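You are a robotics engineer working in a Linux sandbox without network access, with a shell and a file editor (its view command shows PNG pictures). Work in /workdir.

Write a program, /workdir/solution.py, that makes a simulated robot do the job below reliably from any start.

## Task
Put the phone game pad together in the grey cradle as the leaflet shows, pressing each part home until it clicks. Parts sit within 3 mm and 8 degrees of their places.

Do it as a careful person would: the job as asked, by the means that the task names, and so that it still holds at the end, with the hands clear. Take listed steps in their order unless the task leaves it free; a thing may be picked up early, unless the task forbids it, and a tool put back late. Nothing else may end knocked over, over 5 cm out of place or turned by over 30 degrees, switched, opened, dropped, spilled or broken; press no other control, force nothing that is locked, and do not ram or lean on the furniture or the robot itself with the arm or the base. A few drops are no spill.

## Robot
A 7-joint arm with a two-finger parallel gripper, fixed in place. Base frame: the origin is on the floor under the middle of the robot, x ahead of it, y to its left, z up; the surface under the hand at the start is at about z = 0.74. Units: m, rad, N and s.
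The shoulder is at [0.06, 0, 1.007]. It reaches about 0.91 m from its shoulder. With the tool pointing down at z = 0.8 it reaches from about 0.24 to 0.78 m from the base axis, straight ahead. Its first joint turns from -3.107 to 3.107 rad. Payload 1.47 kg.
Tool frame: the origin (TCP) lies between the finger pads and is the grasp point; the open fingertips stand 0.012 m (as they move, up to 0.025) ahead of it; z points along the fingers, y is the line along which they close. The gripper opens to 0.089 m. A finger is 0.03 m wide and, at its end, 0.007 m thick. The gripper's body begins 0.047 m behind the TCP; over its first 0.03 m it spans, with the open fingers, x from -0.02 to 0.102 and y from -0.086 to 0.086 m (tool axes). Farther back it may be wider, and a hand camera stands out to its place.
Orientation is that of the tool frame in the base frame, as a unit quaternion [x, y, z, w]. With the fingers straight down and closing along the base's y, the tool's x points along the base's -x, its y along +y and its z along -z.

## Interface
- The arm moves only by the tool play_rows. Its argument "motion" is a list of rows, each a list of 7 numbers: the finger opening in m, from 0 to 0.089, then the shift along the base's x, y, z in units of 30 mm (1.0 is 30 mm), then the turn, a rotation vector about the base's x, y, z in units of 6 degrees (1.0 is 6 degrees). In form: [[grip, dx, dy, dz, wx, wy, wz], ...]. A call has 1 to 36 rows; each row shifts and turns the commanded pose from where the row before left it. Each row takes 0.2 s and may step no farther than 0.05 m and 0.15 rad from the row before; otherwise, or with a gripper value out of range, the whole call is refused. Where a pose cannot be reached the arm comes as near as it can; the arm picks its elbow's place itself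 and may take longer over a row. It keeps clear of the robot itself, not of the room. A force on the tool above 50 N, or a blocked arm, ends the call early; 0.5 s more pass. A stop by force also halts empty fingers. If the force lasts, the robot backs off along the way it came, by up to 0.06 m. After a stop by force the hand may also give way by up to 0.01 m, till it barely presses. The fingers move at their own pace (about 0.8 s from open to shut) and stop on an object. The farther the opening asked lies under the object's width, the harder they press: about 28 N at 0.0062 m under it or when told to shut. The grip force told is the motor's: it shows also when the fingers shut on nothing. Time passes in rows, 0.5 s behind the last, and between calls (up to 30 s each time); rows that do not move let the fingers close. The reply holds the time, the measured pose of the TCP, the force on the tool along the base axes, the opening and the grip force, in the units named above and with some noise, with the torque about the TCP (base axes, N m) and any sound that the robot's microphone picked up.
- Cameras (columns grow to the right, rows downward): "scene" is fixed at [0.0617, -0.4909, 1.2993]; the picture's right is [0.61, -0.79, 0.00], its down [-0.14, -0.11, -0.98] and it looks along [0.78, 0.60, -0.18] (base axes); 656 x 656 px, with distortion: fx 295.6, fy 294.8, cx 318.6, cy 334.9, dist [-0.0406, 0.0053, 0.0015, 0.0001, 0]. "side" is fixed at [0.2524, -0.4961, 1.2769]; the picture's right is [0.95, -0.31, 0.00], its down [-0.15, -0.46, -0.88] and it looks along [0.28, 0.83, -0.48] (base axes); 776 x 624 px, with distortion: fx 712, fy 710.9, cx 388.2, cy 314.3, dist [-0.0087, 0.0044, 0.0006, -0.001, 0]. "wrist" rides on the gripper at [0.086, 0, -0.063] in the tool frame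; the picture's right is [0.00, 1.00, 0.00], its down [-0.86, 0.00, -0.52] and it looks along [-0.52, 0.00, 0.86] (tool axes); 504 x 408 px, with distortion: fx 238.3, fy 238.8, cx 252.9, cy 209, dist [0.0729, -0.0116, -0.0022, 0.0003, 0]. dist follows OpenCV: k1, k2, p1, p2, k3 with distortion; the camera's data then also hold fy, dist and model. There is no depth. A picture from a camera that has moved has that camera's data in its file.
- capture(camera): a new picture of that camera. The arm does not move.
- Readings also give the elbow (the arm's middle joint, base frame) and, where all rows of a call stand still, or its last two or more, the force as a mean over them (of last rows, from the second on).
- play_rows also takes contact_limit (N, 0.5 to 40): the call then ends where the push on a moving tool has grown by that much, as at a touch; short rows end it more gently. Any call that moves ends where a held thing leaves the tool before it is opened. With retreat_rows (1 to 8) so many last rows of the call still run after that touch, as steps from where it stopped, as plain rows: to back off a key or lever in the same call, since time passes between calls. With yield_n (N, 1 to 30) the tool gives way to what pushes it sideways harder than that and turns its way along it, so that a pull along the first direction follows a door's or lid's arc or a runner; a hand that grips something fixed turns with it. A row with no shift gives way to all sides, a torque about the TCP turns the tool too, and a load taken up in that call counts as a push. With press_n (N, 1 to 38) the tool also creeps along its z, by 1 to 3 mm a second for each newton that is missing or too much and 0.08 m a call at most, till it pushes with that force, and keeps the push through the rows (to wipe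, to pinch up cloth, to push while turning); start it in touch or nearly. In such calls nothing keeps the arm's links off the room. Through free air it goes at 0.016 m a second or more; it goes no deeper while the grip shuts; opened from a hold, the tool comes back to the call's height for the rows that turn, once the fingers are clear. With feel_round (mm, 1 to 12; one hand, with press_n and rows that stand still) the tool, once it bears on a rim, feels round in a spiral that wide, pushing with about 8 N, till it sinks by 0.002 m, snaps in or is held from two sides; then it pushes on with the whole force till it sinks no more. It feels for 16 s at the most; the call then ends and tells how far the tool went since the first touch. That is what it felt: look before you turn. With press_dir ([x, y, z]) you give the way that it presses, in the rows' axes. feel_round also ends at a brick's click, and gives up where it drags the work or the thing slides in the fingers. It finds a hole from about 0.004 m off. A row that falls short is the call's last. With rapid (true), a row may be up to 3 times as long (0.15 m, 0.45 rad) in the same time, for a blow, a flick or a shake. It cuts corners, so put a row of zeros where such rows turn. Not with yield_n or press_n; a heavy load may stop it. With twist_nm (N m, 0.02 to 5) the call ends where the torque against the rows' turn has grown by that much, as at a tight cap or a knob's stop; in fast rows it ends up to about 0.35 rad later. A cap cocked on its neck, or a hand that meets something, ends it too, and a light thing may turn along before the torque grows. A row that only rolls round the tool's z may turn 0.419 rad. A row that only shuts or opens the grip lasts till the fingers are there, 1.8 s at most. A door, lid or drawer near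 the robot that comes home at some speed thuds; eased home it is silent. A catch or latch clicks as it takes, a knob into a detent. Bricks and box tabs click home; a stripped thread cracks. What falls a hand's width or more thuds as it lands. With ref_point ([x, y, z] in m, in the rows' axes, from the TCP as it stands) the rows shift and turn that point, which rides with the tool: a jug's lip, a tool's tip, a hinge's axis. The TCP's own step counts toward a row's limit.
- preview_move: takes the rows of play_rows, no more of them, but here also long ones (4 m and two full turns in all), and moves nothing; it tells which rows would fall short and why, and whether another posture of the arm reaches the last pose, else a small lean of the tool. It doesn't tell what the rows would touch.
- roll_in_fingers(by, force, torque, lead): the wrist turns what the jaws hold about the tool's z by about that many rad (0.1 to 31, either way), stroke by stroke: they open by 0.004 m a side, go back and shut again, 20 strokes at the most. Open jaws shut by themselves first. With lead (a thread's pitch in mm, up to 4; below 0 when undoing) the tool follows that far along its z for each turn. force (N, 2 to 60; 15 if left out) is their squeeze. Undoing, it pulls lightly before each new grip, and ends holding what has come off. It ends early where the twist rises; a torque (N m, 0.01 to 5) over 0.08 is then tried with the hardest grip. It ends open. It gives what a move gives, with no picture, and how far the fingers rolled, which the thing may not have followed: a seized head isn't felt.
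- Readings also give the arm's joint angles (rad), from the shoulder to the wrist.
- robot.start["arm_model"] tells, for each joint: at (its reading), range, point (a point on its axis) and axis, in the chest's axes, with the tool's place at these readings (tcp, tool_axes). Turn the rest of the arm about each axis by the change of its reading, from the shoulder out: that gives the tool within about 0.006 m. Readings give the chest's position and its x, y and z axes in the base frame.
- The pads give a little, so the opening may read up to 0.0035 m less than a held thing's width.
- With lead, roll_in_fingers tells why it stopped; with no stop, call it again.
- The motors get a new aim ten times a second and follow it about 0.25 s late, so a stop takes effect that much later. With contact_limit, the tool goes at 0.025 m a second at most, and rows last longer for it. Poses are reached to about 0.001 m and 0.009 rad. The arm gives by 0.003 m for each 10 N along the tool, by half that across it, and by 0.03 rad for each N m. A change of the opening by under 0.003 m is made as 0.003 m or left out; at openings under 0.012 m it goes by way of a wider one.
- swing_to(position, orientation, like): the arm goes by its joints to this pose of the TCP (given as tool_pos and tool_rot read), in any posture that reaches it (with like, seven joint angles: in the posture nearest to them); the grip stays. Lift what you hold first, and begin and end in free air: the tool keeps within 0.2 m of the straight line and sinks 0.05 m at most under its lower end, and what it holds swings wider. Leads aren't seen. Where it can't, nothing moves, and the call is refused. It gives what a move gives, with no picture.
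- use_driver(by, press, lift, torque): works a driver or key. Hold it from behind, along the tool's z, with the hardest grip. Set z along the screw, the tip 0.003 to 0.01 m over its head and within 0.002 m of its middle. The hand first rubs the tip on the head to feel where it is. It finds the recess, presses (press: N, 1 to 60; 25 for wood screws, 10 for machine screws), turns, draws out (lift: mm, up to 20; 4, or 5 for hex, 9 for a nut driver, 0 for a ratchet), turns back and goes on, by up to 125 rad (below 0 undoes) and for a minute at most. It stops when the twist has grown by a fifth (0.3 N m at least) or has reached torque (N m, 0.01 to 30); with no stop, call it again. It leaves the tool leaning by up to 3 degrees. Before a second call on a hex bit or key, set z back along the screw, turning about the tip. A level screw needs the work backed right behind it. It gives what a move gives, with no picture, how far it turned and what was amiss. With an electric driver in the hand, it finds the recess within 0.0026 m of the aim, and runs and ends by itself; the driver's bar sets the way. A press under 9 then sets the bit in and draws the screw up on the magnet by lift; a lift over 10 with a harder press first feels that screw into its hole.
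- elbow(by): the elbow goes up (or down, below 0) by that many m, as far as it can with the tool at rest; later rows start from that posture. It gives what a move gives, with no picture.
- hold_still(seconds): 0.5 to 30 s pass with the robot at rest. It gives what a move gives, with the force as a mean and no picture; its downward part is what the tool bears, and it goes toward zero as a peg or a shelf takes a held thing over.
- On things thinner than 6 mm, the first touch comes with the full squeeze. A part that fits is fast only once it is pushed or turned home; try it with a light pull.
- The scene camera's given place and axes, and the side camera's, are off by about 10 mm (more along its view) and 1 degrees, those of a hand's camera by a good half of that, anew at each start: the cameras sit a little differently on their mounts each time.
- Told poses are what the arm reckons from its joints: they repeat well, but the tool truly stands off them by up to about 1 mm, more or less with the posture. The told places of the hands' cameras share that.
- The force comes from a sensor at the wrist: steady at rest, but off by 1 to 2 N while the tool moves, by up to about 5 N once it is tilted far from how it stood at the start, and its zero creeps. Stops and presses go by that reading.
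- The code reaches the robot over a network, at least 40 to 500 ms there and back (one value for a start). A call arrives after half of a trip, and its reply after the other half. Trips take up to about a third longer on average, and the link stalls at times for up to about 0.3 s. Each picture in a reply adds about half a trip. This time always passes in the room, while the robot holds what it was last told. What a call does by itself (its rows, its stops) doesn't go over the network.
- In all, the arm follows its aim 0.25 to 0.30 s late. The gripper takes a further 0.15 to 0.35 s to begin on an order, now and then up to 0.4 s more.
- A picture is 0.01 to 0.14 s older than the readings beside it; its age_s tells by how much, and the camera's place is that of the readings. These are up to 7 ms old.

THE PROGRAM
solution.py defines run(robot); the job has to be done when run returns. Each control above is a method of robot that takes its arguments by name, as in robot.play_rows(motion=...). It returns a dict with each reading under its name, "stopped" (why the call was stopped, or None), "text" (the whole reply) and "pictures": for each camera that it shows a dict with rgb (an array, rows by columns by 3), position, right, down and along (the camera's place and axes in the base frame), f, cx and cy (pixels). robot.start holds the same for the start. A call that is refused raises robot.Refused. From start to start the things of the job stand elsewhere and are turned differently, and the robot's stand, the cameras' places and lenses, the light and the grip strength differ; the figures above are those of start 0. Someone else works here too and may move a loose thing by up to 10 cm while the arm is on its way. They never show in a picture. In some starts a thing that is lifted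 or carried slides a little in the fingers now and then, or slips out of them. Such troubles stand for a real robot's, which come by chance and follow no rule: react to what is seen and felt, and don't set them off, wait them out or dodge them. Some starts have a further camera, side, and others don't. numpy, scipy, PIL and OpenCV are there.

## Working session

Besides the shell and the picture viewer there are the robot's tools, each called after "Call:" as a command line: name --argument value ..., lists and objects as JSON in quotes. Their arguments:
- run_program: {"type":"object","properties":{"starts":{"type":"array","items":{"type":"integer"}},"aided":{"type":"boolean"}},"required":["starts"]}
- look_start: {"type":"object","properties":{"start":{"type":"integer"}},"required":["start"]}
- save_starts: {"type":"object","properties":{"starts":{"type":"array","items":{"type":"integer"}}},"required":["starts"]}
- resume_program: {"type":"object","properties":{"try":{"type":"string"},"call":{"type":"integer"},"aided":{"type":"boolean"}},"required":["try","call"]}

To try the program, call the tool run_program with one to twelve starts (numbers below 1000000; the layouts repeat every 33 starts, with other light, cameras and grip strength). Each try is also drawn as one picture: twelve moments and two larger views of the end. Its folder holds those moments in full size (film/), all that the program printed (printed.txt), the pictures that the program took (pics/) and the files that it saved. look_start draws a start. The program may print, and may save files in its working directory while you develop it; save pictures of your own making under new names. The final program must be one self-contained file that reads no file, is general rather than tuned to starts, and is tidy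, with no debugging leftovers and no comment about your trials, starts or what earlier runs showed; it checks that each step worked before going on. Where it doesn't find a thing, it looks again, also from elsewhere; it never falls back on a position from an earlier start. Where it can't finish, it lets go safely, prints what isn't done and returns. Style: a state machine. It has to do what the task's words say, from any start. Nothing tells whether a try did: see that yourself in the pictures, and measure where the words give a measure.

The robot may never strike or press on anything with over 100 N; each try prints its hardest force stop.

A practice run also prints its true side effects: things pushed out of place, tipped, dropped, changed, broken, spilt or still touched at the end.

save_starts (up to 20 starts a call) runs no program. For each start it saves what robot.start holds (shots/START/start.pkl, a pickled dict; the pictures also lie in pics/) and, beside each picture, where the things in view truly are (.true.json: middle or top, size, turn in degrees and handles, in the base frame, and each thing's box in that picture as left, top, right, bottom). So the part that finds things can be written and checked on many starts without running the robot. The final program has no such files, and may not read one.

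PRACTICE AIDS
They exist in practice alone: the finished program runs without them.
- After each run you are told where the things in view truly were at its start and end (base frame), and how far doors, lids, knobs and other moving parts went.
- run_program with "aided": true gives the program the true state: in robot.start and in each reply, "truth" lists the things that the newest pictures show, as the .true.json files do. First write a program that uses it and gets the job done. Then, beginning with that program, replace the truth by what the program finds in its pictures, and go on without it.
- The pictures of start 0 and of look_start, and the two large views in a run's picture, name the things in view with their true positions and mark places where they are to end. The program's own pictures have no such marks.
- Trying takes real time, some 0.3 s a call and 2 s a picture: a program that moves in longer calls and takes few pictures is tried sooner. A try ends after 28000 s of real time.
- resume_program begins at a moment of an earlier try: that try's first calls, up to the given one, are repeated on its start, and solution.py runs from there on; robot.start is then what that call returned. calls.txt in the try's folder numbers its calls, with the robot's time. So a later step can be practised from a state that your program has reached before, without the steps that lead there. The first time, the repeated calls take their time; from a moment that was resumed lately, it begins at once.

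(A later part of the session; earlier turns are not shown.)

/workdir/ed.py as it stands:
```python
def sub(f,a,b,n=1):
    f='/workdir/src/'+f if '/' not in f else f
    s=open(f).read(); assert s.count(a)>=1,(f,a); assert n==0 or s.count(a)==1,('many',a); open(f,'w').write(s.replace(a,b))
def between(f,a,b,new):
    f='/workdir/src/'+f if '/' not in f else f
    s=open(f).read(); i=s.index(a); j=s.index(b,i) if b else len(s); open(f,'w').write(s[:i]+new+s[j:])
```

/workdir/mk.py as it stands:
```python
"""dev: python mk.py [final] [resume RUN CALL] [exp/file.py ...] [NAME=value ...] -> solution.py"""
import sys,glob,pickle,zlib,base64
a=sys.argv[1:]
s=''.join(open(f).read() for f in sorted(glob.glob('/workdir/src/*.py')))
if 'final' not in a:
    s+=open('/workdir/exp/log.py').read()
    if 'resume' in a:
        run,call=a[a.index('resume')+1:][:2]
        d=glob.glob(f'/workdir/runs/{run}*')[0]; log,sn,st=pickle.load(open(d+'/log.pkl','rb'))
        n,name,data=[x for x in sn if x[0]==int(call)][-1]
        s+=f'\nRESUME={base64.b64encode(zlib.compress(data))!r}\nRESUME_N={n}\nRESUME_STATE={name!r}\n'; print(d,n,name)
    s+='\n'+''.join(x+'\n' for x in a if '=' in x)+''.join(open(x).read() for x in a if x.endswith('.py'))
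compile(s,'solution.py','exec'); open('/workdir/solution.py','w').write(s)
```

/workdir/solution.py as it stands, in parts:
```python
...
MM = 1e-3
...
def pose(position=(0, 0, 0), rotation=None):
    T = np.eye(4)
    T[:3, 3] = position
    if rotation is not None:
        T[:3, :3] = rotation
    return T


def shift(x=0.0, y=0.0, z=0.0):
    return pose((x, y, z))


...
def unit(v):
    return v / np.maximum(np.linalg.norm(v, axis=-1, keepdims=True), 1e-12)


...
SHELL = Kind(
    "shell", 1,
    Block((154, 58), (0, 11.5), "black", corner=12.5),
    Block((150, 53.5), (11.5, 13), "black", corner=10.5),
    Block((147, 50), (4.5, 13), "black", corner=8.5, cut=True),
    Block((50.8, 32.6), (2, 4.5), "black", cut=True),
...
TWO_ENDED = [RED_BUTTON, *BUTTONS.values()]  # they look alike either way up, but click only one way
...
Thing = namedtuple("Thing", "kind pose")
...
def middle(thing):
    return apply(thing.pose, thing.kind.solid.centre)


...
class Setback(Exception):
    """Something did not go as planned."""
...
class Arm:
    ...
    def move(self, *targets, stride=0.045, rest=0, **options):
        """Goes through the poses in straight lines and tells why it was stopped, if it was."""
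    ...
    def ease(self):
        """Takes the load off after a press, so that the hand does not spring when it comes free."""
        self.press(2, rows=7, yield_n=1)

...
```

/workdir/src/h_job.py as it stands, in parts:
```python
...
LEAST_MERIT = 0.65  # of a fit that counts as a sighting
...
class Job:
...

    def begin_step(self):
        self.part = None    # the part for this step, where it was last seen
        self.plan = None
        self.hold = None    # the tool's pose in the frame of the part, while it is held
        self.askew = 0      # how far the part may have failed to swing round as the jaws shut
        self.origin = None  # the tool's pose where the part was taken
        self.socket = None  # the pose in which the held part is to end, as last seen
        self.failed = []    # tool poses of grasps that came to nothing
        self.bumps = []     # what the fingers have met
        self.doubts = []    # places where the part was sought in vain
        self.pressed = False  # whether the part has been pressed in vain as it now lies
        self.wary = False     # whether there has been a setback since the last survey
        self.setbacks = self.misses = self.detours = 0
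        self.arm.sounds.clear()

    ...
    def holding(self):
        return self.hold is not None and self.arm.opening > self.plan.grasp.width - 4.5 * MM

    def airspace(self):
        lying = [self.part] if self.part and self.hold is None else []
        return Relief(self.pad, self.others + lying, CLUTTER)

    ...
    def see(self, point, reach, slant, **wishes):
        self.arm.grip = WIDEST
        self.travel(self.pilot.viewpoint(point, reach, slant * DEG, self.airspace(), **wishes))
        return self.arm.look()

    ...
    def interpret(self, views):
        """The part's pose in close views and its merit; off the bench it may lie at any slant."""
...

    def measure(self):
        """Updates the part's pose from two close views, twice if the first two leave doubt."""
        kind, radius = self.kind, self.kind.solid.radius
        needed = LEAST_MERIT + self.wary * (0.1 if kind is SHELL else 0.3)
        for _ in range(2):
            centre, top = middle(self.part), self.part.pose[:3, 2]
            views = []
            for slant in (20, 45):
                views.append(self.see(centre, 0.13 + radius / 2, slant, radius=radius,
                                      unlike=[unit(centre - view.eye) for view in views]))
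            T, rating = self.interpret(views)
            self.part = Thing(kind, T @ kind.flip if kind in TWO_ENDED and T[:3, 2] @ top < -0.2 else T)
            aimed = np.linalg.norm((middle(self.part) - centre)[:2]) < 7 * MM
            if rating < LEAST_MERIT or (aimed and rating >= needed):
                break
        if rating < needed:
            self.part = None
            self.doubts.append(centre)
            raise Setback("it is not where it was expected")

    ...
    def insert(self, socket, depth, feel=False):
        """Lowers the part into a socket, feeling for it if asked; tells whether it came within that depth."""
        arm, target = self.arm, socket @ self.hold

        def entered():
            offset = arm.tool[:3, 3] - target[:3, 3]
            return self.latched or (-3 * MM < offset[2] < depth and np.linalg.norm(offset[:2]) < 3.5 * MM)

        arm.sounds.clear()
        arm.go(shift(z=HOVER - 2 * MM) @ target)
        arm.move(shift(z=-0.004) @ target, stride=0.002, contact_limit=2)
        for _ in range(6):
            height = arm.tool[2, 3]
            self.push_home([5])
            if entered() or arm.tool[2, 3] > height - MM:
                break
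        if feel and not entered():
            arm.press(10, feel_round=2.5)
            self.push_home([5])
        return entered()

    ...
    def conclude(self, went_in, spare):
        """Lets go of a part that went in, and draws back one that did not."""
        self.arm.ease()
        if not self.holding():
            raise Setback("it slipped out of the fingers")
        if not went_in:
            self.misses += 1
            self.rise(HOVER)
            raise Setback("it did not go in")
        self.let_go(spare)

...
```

```bash
cd /workdir && cat src/e_arm.py src/f_bench.py && cat exp/log.py && cat ed.py
```

```text
# ---------------------------------------------------------------- the arm

POINTING_DOWN = turn(y=np.pi)
CAMERA_IN_TOOL = shift(0.0863, 0, -0.0637) @ turn(y=-0.5433) @ turn(z=np.pi / 2)


def hand_down(yaw, lean=0.0):
    """The tool pointing down with its camera looking along `yaw`, leaning that way by `lean`."""
    return turn(z=yaw) @ turn(y=-lean) @ POINTING_DOWN


class Setback(Exception):
    """Something did not go as planned."""


class Kinematics:
    """The arm's model, for many postures at a time."""

    def __init__(self, start):
        model = start["arm_model"]
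        chest = pose(start["chest position"], np.array(start["chest axes"]).T)
        self.rest, self.limits = np.array(model["at"]), np.array(model["range"])
        self.points = apply(chest, model["point"])
        self.axes = unit(np.array(model["axis"]) @ chest[:3, :3].T)
        self.crosses = [np.cross(np.eye(3), axis) for axis in self.axes]
        axes = Rotation.from_matrix(np.array(model["tool_axes"]).T).as_matrix()
        self.tool = chest @ pose(model["tcp"], axes)
        self.shoulder = self.points[1]

    def forward(self, joints):
        """Tool poses, and a point and the direction of each joint's axis."""
        T = np.tile(np.eye(4), (len(joints), 1, 1))
        points, axes = [], []
        for angle, point, axis, K in zip((joints - self.rest).T, self.points, self.axes, self.crosses):
            points.append(T[:, :3, :3] @ point + T[:, :3, 3])
            axes.append(T[:, :3, :3] @ axis)
            link = np.tile(np.eye(4), (len(joints), 1, 1))
            link[:, :3, :3] += np.sin(angle)[:, None, None] * K + (1 - np.cos(angle))[:, None, None] * (K @ K)
            link[:, :3, 3] = point - link[:, :3, :3] @ point
            T = T @ link
        return T @ self.tool, np.stack(points, 1), np.stack(axes, 1)

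    def postures(self, targets):
        """Elbow-up joint angles for each tool pose and how awkward they are, inf if they fall short."""
        wrists = np.array([[0, 1.2, 0], [0, -0.5, 0], [1.4, 0.6, -1.4], [-1.4, 0.6, 1.4]])
        count = len(targets)
        targets = np.repeat(np.array(targets), len(wrists), 0)
        flanges = targets[:, :3, 3] - 0.25 * targets[:, :3, 2] - self.shoulder
        joints = np.c_[np.tile([0, 0.5, 0, 1.8], (len(targets), 1)), np.tile(wrists, (count, 1))]
        joints[:, 0] = np.arctan2(flanges[:, 1], flanges[:, 0])
        joints[:, 6] += np.pi + joints[:, 0] - np.arctan2(-targets[:, 0, 1], targets[:, 1, 1])
        lowest, highest = self.limits[:6, 0] + 0.08, self.limits[:6, 1] - 0.08
        lowest[3:], highest[4] = (0.65, -1.8, -0.8), 1.8
        for _ in range(40):
            tools, points, axes = self.forward(joints)
            turns = Rotation.from_matrix(targets[:, :3, :3] @ tools[:, :3, :3].transpose(0, 2, 1))
            error = np.c_[targets[:, :3, 3] - tools[:, :3, 3], 0.3 * turns.as_rotvec()]
            Jt = np.concatenate([np.cross(axes, tools[:, None, :3, 3] - points), 0.3 * axes], 2)
            J = Jt.transpose(0, 2, 1)
            upright = -0.3 * joints[..., None] * (np.arange(7) == 2)[:, None]
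            gain = np.linalg.solve(J @ Jt + 2e-5 * np.eye(6), error[..., None] - J @ upright)
            change = (upright + Jt @ gain)[..., 0]
            joints += change * 0.3 / np.maximum(np.abs(change).max(1, keepdims=True), 0.3)
            joints[:, :6] = np.clip(joints[:, :6], lowest, highest)
        joints[:, 6] = wrap(joints[:, 6])
        reached = (np.linalg.norm(error, axis=1) < 0.5 * MM) & (np.abs(joints[:, 2]) < 0.8) \
            & (np.abs(joints[:, 6]) < self.limits[6, 1] - 0.12) & (points[:, 5, 2] > BENCH_HEIGHT + 0.1)
        twist, elbow, roll, wrist = np.abs(joints[:, 2:6]).T
        strains = 2 * twist + 0.2 * roll + 4 * np.maximum(0, elbow - 2.55) + np.maximum(0, 0.4 - wrist)
        strains[~reached] = np.inf
        best = strains.reshape(count, -1).argmin(1) + len(wrists) * np.arange(count)
        return joints[best], strains[best]

    def strains(self, targets):
        """How awkward the poses are, inf if not reached with some to spare; like ones are solved once."""
        targets = np.array(targets).reshape(-1, 4, 4)
        targets[:, :3, 3] += 0.008 * unit(targets[:, :3, 3] - self.shoulder)
        near = np.linalg.norm(targets[:, :3, 3] - 0.27 * targets[:, :3, 2] - self.shoulder, axis=1) < 0.8
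        strains = np.full(len(targets), np.inf)
        if near.any():
            _, first, alike = np.unique(np.round(targets[near, :3].reshape(-1, 12) * 100), axis=0,
                                        return_index=True, return_inverse=True)
            strains[near] = self.postures(targets[near][first])[1][alike.ravel()]
        return strains


class Arm:
    """The robot's controls in terms of poses.

    `tool` is the measured pose. Rows count from the commanded one, which is not told: `aim` is
    its estimate, a running mean over the last `landings` in free air.
    """

    def __init__(self, robot):
        self.robot = robot
        self.reading = robot.start
        self.kinematics = Kinematics(robot.start)
        self.aim, self.landings = self.tool, 1
        self.grip = WIDEST
        self.mount = np.eye(4)
        self.sounds = []

    @property
    def tool(self):
        return pose(self.reading["tool_pos"], Rotation.from_quat(self.reading["tool_rot"]).as_matrix())

    @property
    def joints(self):
        return np.array(self.reading["joint angles"])

    @property
    def opening(self):
        return self.reading["opening"]

    def note(self, reading):
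        self.reading = self.listen(reading)
        return reading["stopped"]

    def listen(self, reply):
        self.sounds += [reply["heard"]] if reply.get("heard") else []
        return reply

    def row(self, offset=np.zeros(3), rotation=np.zeros(3)):
        return [float(v) for v in (self.grip, *offset / 0.03, *rotation / (6 * DEG))]

    def move(self, *targets, stride=0.045, rest=0, **options):
        """Goes through the poses in straight lines and tells why it was stopped, if it was."""
        rows = []
        for target in targets:
            offset, rotation = target[:3, 3] - self.aim[:3, 3], rotation_between(self.aim, target)
            count = int(max(np.linalg.norm(offset) / stride, np.linalg.norm(rotation) / 0.145)) + 1
            rows += [self.row(offset / count, rotation / count)] * count
            self.aim = target
        stopped = self.note(self.robot.play_rows(motion=rows + [self.row()] * rest, **options))
        self.land(stopped or distance(self.aim, self.tool) > 1.8 * MM)
        return stopped

    def land(self, astray):
        """Draws the aim toward the measured pose, all the way if the motion did not end as told."""
        self.landings = 1 if astray else min(self.landings + 1, 5)
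        error = np.r_[self.tool[:3, 3] - self.aim[:3, 3], rotation_between(self.aim, self.tool)] / self.landings
        self.aim = pose(self.aim[:3, 3] + error[:3], (turn(*error[3:]) @ self.aim)[:3, :3])

    def go(self, *targets, **options):
        """A move that nothing is expected to stop."""
        if self.move(*targets, **options):
            raise Setback(self.reading["stopped"])

    def is_at(self, target, slack=1):
        return distance(self.tool, target) < 3 * MM * slack \
            and np.linalg.norm(rotation_between(self.tool, target)) < 0.03 * slack

    def raise_elbow(self):
        """Brings the elbow back up, from where it has drifted to the side."""
        if abs(self.joints[2]) > 0.6:
            self.note(self.robot.elbow(by=0.3))
            self.land(astray=True)

    def press(self, force, rows=5, **options):
        self.note(self.robot.play_rows(motion=[self.row()] * rows, press_n=force,
                                       press_dir=[0, 0, -1], **options))
        self.land(astray=True)

    def ease(self):
        """Takes the load off after a press, so that the hand does not spring when it comes free."""
        self.press(2, rows=7, yield_n=1)

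        self.grip = float(np.clip(opening, 0, WIDEST))
        self.note(self.robot.play_rows(motion=[self.row()]))

    def look(self):
        """A picture of the hand camera, placed by the tool's reading and the calibrated mount."""
        view = View(self.listen(self.robot.capture(camera="wrist"))["pictures"]["wrist"])
        view.tool = pose(self.tool[:3, 3], view.pose[:3, :3] @ CAMERA_IN_TOOL[:3, :3].T)
        view.pose = view.tool @ CAMERA_IN_TOOL @ self.mount
        view.covers = [(fingers(self.opening), view.tool)]
        return view


# ---------------------------------------------------------------- room to move

CLUTTER = 0.026  # no loose thing on the bench is taller than this


def lattice(xs, ys, zs):
    return combinations(xs, ys, zs) * MM


def hand_outline(opening):
    """Points on the outside of the hand in the tool frame: on the fingertips, and farther back."""
    tip, half = fingertip(opening) / MM, opening / 2 / MM
    faces = [side * (half + depth) for side in (-1, 1) for depth in (0.3, 3.5, 7)]
    ribs = [side * (half + depth) for side in (-1, 1) for depth in (10, 13.5)]
    tips = np.vstack([lattice(np.linspace(-15, 15, 13), faces, [tip]),
                      lattice((-15, 15), faces, tip - np.arange(3, 38, 3)),
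                      lattice(np.linspace(-11, 11, 9), ribs, [tip - 9]),
                      lattice((-11, 11), ribs, tip - np.arange(12, 38, 4))])
    body = np.vstack([lattice((-12, 0, 12), np.linspace(-half - 14, half + 14, 9), [tip - 40]),
                      lattice((-8, 8), (-half - 25, half + 25), [tip - 55]),
                      lattice((-8, 8), (-half - 38, half + 38), (tip - 70, tip - 90)),
                      lattice((-18, 0, 18), np.linspace(-48, 48, 7), [-47]),
                      lattice((-32, 32), (-45, -15, 15, 45), (-80, -115, -150)),
                      lattice((-42, 0, 42), (-42, 0, 42), (-170, -210, -250)),
                      lattice((-60,), (-14, 14), (-80, -120)),
                      lattice((80, 95, 112), (-12, 12), (-55, -75, -92)),
                      lattice((50, 65), (0,), (-90,))])
    return tips, body


def under_fingers(tool, opening):
    """Bumps that end at the lowest edges of the two fingertips."""
    edge = np.clip(-tool[2, 0], -0.1, 0.1) * 0.15
    places = apply(tool, [(edge, side * (opening / 2 + 6 * MM), fingertip(opening)) for side in (-1, 1)])
    return [Thing(BUMP, shift(*place) @ turn(z=yaw_of(tool))) for place in places]


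class Relief:
    """The heights of everything on the bench, on a grid of 1 mm in the pad frame; `floor` is the least."""

    CORNER = np.array([-0.5, -0.45])
    SHAPE = (950, 1100)

    def __init__(self, pad, things, floor=0.0):
        self.to_pad, self.floor = inverse(pad), floor
        self.hub = apply(pad, (0, -0.05, 0))[:2]
        x, y = (start + MM * np.arange(count) for start, count in zip(self.CORNER, self.SHAPE[::-1]))
        self.tops, heights = np.zeros((2, *self.SHAPE), np.float32)
        for solid, T in solids(things):
            self.stamp(self.tops, solid, self.to_pad @ T)
        heights[np.ix_(y > -0.06, x > 0.405)] = CLUTTER
        heights[:, x < -0.455] = heights[y > 0.44] = heights[np.ix_(y > 0.24, x > 0.43)] = 1.0
        np.maximum(heights, self.tops, out=heights)
        self.near = cv2.dilate(heights, np.ones((3, 3), np.uint8))
        self.wide = cv2.dilate(heights, np.ones((19, 19), np.uint8))

    def stamp(self, heights, solid, T):
        cells = self.cells(apply(T, solid.hull))
        low, high = cells.min(0), cells.max(0) + 1
        ground = grid(*[self.CORNER[k] + MM * np.arange(low[k], high[k]) for k in (0, 1)])
        own = np.zeros(ground.shape[:2], np.float32)
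        for block in solid.blocks:
            points, normals = apply(T, block.vertices), block.normals @ T[:3, :3].T
            outline = cv2.convexHull(self.cells(points) - low)
            inside = cv2.fillConvexPoly(np.zeros(own.shape, np.uint8), outline, 1) > 0
            if not block.cut:
                up = normals[:, 2] > 0.3
                tops = (block.offsets[up] + (T[:3, 3] - ground[inside]) @ normals[up].T) / normals[up, 2]
                own[inside] = np.maximum(own[inside], np.minimum(tops.min(1), points[:, 2].max()))
            elif tilt_of(T) < 3 * DEG:
                own[inside] = points[:, 2].min()
        patch = heights[low[1]:high[1], low[0]:high[0]]
        np.maximum(patch, own, out=patch)

    def cells(self, points):
        cells = np.round((points[..., :2] - self.CORNER) / MM).astype(np.int32)
        return np.clip(cells, 0, np.array(self.SHAPE[::-1], np.int32) - 1)

    def drop(self, points):
        """Where the points would land on the things or the bench; small hollows are bridged."""
        placed = apply(self.to_pad, points)
        cells = self.cells(placed)
        bridged = cv2.morphologyEx(self.tops, cv2.MORPH_CLOSE, np.ones((13, 13), np.uint8))
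        placed[..., 2] = bridged[cells[..., 1], cells[..., 0]]
        return apply(inverse(self.to_pad), placed)

    def gap(self, poses, points, wide=False):
        """For each pose: how high the lowest of the points that ride on it is over what is below."""
        poses = self.to_pad @ np.asarray(poses)
        placed = points @ poses[:, :3, :3].transpose(0, 2, 1) + poses[:, None, :3, 3]
        cells = self.cells(placed)
        heights = (self.wide if wide else self.near)[cells[..., 1], cells[..., 0]]
        return (placed[..., 2] - np.maximum(heights, self.floor)).min(1, initial=np.inf)

    def sight_gap(self, point, sights, radius):
        """For each line of sight to a thing of that radius: how high it passes over the others."""
        rays = apply(self.to_pad, point - sights[:, None] * np.arange(radius + 3 * MM, 0.13, 2 * MM)[:, None])
        cells = self.cells(rays)
        return (rays[..., 2] - self.near[cells[..., 1], cells[..., 0]]).min(1)

    def hand_gap(self, tools, opening):
        tips, body = hand_outline(opening)
        return np.minimum(self.gap(tools, tips), self.gap(tools, body, wide=True) - 3 * MM)


class Pilot:
    """Takes the hand from place to place over the relief."""

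    def __init__(self, arm):
        self.arm = arm
        self.kinematics = arm.kinematics

    def travel(self, target, relief, load):
        """Goes to a pose, no higher than needed; `load` are points of a held part in the tool frame."""
        arm = self.arm
        goal = self.kinematics.postures([target])[0][0]
        for _ in range(4):
            arm.raise_elbow()
            way = self.route(target, goal, relief, load)
            if all(self.follow(leg) for leg in np.array_split(way, 1 + len(way) // 14)):
                if arm.landings == 1 or not arm.is_at(target):
                    arm.go(target, rest=1)
                if arm.is_at(target):
                    return
        raise Setback("the arm fell short")

    def follow(self, leg):
        self.arm.go(*leg, rest=1)
        self.arm.raise_elbow()
        return self.arm.is_at(leg[-1], slack=8)

    def route(self, target, goal, relief, load):
        """Poses on a way that turns as the joints would, lifted clear of the relief.

        Where something tall is in the way, the hand turns nearer to the middle of the bench.
        """
        arm, fine = self.arm, 4
        start, ends = arm.aim, np.array([arm.joints, goal])
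        probe = self.kinematics.forward(np.linspace(*ends, 30))[0]
        pace = max(np.linalg.norm(rotation_between(*pair)) for pair in zip(probe, probe[1:])) * 29
        count = fine * (int(max(distance(start, target) / 0.04, pace / 0.13)) + 1) + 1
        turns = self.kinematics.forward(np.linspace(*ends, count))[0]
        turns[0], turns[-1] = start, target
        turns[:, :3, 3] = np.linspace(start[:3, 3], target[:3, 3], count)
        radii = np.linalg.norm(turns[:, :2, 3], axis=1, keepdims=True)
        turns[1:-1, :2, 3] *= np.maximum(1, min(0.36, radii[0, 0], radii[-1, 0]) / radii[1:-1])
        for steps in np.array([0, 2, 4, 6]) * fine:
            way = np.pad(turns, ((steps, steps), (0, 0), (0, 0)), mode="edge")
            inward = 0.03 / fine * np.r_[np.arange(steps), np.full(count, steps), np.arange(steps)[::-1]]
            homeward = relief.hub - way[:, :2, 3]
            way[:, :2, 3] += unit(homeward) * np.minimum(inward, np.linalg.norm(homeward, axis=1))[:, None]
            gaps = [relief.hand_gap(way, opening) for opening in np.linspace(arm.opening, arm.grip, 3)]
            lift = np.maximum(0, 0.011 - np.min(gaps + [relief.gap(way, load, wide=True)], 0))
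            if lift.max() < 0.1:
                break
        needed = np.where(lift > 0, way[:, 2, 3] + np.minimum(lift, 0.1), 0)
        way[:, 2, 3] = np.maximum(way[:, 2, 3], maximum_filter1d(needed, 3 * fine + 1))
        return way[::fine]

    def viewpoint(self, point, reach, slant, relief, radius=0.1, unlike=(), facing=None, aside=22.5 * DEG):
        """A reachable tool pose that shows a thing of that radius from about that far and that slant.

        The line of sight differs from those in `unlike`; `facing` is a yaw to prefer, and `aside`
        an angle between the line of sight and the fingers.
        """
        tools, sights, costs = [], [], []
        for yaw, lean, off_axis, stretch in itertools.product(
                np.arange(0, 360, 15) * DEG, np.arange(-30, 61, 15) * DEG, (15 * DEG, 30 * DEG), (1, 1.25, 1.6)):
            tool = hand_down(yaw, lean)
            sight = tool[:3, :3] @ (-np.sin(off_axis), 0, np.cos(off_axis))
            tool[:3, 3] = point - sight * reach * stretch - tool[:3, :3] @ CAMERA_IN_TOOL[:3, 3]
            likeness = sum(max(0, 45 * DEG - np.arccos(np.clip(sight @ other, -1, 1))) for other in unlike)
            turned = np.linalg.norm(rotation_between(self.arm.aim, tool)) if facing is None \
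                else 4 * abs(wrap(yaw - facing))
            tools.append(tool)
            sights.append(sight)
            costs.append(abs(np.arccos(-sight[2]) - slant) + 2 * likeness + 0.15 * turned
                         + 0.3 * abs(lean) + stretch + abs(off_axis - aside))
        blocked = np.clip(1 - relief.sight_gap(point, np.array(sights), radius) / (6 * MM), 0, 3)
        tools = np.array(tools)[np.argsort(costs + 0.6 * blocked)]
        tools = tools[relief.hand_gap(tools, WIDEST) > 0.015]
        for first in range(0, len(tools), 40):
            strains = self.kinematics.postures(tools[first:first + 40])[1]
            if strains.min() < np.inf:
                return tools[first + np.argmin(strains + 0.015 * np.arange(len(strains)))]
        raise Setback("the camera cannot get there")


# ---- dev tail: logs calls, pictures and fits
import pickle, time, traceback, zlib
_LOG=[]; _TR=[]; MAX_CALLS=950; MAX_CPU=900; STOP_AT=99; RESUME_N=0
def _t(*a): _TR.append(f'[{_R.n} t{_R.last["t"]:.0f}] '+' '.join(str(x) for x in a))
class _Proxy:
    def __init__(s,r): s.r=r; s.start=r.start; s.Refused=r.Refused; s.n=0; s.last=r.start
    def __getattr__(s,name):
        f=getattr(s.r,name)
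        def call(**k):
            r=f(**k); s.n+=1; s.last=r if 't' in r else s.last
            e={kk:v for kk,v in r.items() if kk not in('pictures','text')}
            pic=r['pictures'].get(k.get('camera')) if name=='capture' else None
            _LOG.append(dict(n=s.n,name=name,args={kk:(v if kk!='motion' else len(v)) for kk,v in k.items()},reply=e,pic=pic,state=_J.state,step=len(_J.seated),mount=_J.arm.mount))
            if name=='swing_to': _t('  swing',np.round(k['like'],1),'held' if _J.hold is not None else '')
            if name=='capture' or not(r['stopped'] or r.get('heard') or set(k)-{'motion'} or len(k['motion'])==1):
                if r.get('heard'): _t('    heard in capture',r['heard'])
            elif _J.state in('seat','press','set_down','stand_up','draw_near') or r.get('stopped') or r.get('heard') or (_J.state=='pick' and name=='play_rows'):
                d=''
                if _J.state in('seat','press','stand_up') and _J.plan is not None:
                    tool=pose(r['tool_pos'],Rotation.from_quat(r['tool_rot']).as_matrix())
                    ref=_J.socket@_J.hold if _J.state!='press' and _J.hold is not None else _J.seat_pose
                    d=((tool[:3,3]-ref[:3,3])@_J.pad[:3,:3]*1000).round(1)
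                _t('   ',{kk:v for kk,v in k.items() if kk not in('motion','press_dir','position','orientation','like')},d,'F',(np.array(r['contact_force'])@(_J.pad if _J.pad is not None else np.eye(4))[:3,:3]).round(1),'w',r['opening'],(r['stopped'] or '').replace('the force on the tool changed by as much as','lim')[:70],r.get('heard',''))
            return r
        return call
def _P(T): 
    L=inverse(_J.pad)@T; return f'{(L[:3,3]*1000).round(1)} y{yaw_of(L)/DEG:.1f} t{tilt_of(L)/DEG:.1f}'
def _wrap_state(name):
    f=getattr(Job,name)
    def g(self):
        if _R.n-RESUME_N>MAX_CALLS or time.process_time()>MAX_CPU or len(self.seated)>=STOP_AT: print('WATCHDOG',name); return State.DONE
        self.state=name; t0=time.process_time(); _t(name.upper(),len(self.seated),self.kind.name)
        _SN.append((_R.n,name,pickle.dumps(_snap(self))))
        try: return f(self)
        except Exception as e:
            _t('  !!',repr(e)[:150]); raise
        finally:
            if name=='calibrate' and self.grey is not None: _t('  pad',self.pad[:3,3].round(4),round(yaw_of(self.pad)/DEG,2),'mount',(self.arm.mount[:3,3]*1000).round(1))
            if name=='locate' and self.plan and self.part:
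                g_=self.plan.grasp; H=hold_of(g_); T2=self.plan.goal@H
                _t('  at',_P(self.part.pose),'plan','home' if self.plan.berth is CRADLE else ('HOLDER ' if self.plan.berth else 'BENCH ')+_P(self.plan.goal),f'w{g_.width*1000:.0f}/{g_.opening*1000:.0f} l{g_.lean/DEG:.0f}>{np.arctan2(-T2[2,0],-T2[2,2])/DEG:.0f}',(apply(H,(0,0,fingertip(g_.width)))*1000).round(1),f'cpu{time.process_time()-t0:.0f}')
    setattr(Job,name,g)
_KINDS={k.name:k for k in [*SEARCH_ORDER,CRADLE,LEAFLET,HOLDER,BUMP]}; _SN=[]
def _snap(J):
    def enc(v):
        if isinstance(v,Thing): return ('T',v.kind.name,v.pose)
        if isinstance(v,Plan): return ('P',{n:np.array(v.grasp[n]) for n in GRASP.names},v.goal,v.berth and v.berth.name)
        if isinstance(v,View): return None
        if isinstance(v,list): return [enc(x) for x in v if not isinstance(x,View)]
        return v
    return {k:enc(v) for k,v in J.__dict__.items() if k not in('robot','arm','pilot')},{k:v for k,v in J.arm.__dict__.items() if k not in('robot','reading','kinematics')}
def _unsnap(J,data):
    def dec(v):
        if isinstance(v,tuple) and v and isinstance(v[0],str) and v[0]=='T': return Thing(_KINDS[v[1]],v[2])
        if isinstance(v,tuple) and v and isinstance(v[0],str) and v[0]=='P':
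            g=np.zeros(1,GRASP)
            for n in v[1]: g[n]=v[1][n]
            return Plan(g.view(np.recarray)[0],v[2],CRADLE if v[3] is True else _KINDS.get(v[3]))
        if isinstance(v,list): return [dec(x) for x in v]
        return v
    a,b=pickle.loads(data); J.__dict__.update({k:dec(v) for k,v in a.items()}); J.arm.__dict__.update(b)
for _s in State:
    if _s is not State.DONE: _wrap_state(_s.name.lower())
_fit=fit; _refine=refine; _find=find; _depth=[0]
def fit(solid,guess,views,*a,**k):
    f=_fit(solid,guess,views,*a,**k)
    if not _depth[0] and _J.state not in('calibrate',):
        c=solid.centre; name=[n for n,kk in _KINDS.items() if kk.solid is solid]
        _t('    fit',name,((apply(f.pose,c)-apply(guess,c))@_J.pad[:3,:3]*1000).round(2),(rotation_between(guess,f.pose)@_J.pad[:3,:3]/DEG).round(1),round(f.support,2))
    return f
def refine(*a,**k):
    _depth[0]+=1
    try: f=_refine(*a,**k)
    finally: _depth[0]-=1
    _t('    refine',_P(f.pose),round(f.support,2)); return f
_examine=examine
def examine(*a,**k):
    _depth[0]+=1
    try: f=_examine(*a,**k)
    finally: _depth[0]-=1
    _t('    examine',_P(f.pose),round(f.support,2)); return f
def find(kind,*a,**k):
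    m=_find(kind,*a,**k); _t('    find',kind.name,round(m.share,2),_P(m.pose)); return m
np.set_printoptions(suppress=True,linewidth=200)
def run(robot):
    global _R,_J
    _R=_Proxy(robot); _J=Job(_R); _J.state=''
    try:
        if 'RESUME' in globals():
            import base64
            _unsnap(_J,zlib.decompress(base64.b64decode(RESUME))); _R.n=RESUME_N; _J.run(State[RESUME_STATE.upper()])
        else: _J.run()
    except Exception: print(traceback.format_exc()[-1200:])
    finally:
        print('calls',_R.n,'t',round(_R.last['t']),'cpu',round(time.process_time()),'MB',__import__('resource').getrusage(0).ru_maxrss//1024)
        open('trace.txt','w').write('\n'.join(_TR)+'\n')
        pickle.dump((_LOG,_SN,{k:v for k,v in robot.start.items() if k!='pictures'}),open('log.pkl','wb'))
def sub(f,a,b,n=1):
    f='/workdir/src/'+f if '/' not in f else f
    s=open(f).read(); assert s.count(a)>=1,(f,a); assert n==0 or s.count(a)==1,('many',a); open(f,'w').write(s.replace(a,b))
def between(f,a,b,new):
    f='/workdir/src/'+f if '/' not in f else f
    s=open(f).read(); i=s.index(a); j=s.index(b,i) if b else len(s); open(f,'w').write(s[:i]+new+s[j:])
```

```bash
cd /workdir && cp -r src bak/src_0020 && cat > /tmp/e1.py <<'EOF'
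from ed import *
f='h_job.py'
between(f,'    def begin_step(self):','        self.setbacks = self.misses','''    def begin_step(self):
        self.part = None      # the part for this step, where it was last seen
        self.plan = None
        self.hold = None      # the tool's pose in the frame of the part, while it is held
        self.askew = 0        # how far the part may have failed to swing round as the jaws shut
        self.origin = None    # the tool's pose where the part was taken
        self.socket = None    # the pose in which the held part is to end, as last seen
        self.failed = []      # tool poses of grasps that came to nothing
        self.bumps = []       # what the fingers have met
        self.doubts = []      # places where the part was sought in vain
        self.pressed = False  # whether the part has been pressed in vain as it now lies
        self.wary = False     # whether there has been a setback since the last survey
''')
sub(f,'''    def airspace(self):''','''    def check_grip(self):
        if not self.holding():
            raise Setback("it slipped out of the fingers")

    def airspace(self):''')
sub(f,'''        self.arm.ease()
        if not self.holding():
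            raise Setback("it slipped out of the fingers")
''','''        self.arm.ease()
        self.check_grip()
''')
sub(f,'''        if not self.holding():
            raise Setback("it slipped out of the fingers")
        found = find_carried''','''        self.check_grip()
        found = find_carried''')
sub(f,'''        arm.move(shift(z=-0.004) @ target, stride=0.002, contact_limit=2)
        for _ in range(6):
''','''        arm.move(shift(z=-0.004) @ target, stride=0.002, contact_limit=2)
        self.check_grip()
        for _ in range(6):
''')
between(f,'    def measure(self):','        if rating < needed:','''    def measure(self):
        """Updates the part's pose from two close views, and from two more if these leave doubt."""
        kind, radius, sights = self.kind, self.kind.solid.radius, []
        needed = LEAST_MERIT + self.wary * (0.1 if kind is SHELL else 0.3)
        for _ in range(2):
            centre, top, views = middle(self.part), self.part.pose[:3, 2], []
            for slant in (20, 45):
                views.append(self.see(centre, 0.13 + radius / 2, slant, radius=radius, unlike=sights))
                sights.append(unit(centre - views[-1].eye))
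            T, rating = self.interpret(views)
            self.part = Thing(kind, T @ kind.flip if kind in TWO_ENDED and T[:3, 2] @ top < -0.2 else T)
            if np.linalg.norm((middle(self.part) - centre)[:2]) > 7 * MM:
                sights, doubtful = [], rating >= LEAST_MERIT
            else:
                doubtful = LEAST_MERIT / 2 < rating < needed
            if not doubtful:
                break
''')
EOF
python /tmp/e1.py && python mk.py && awk 'length>120' src/*.py | head; python -m pyflakes solution.py 2>/dev/null | head
```

```text
    far, near, tilts = spread(7 * MM, 0.9 * MM), spread(MM, MM), spread(min(0.25, 5 * MM / solid.radius), 1.3 * MM / solid.radius)
        T = scan(solid, T, views, combinations(near, near, near, tilts, tilts, tilts if kind.turns else 0), covers)[0].pose
            found.append(batch[(lowest > ground + 0.7 * MM) & ((askew == 0) | (np.abs(contacts[:, 0]) < max(margin, 2 * MM)))])
            gaps = self.relief.gap([shift(*point) for point in end + square(solid.radius + 0.018, 13)], np.zeros((1, 3)))
```

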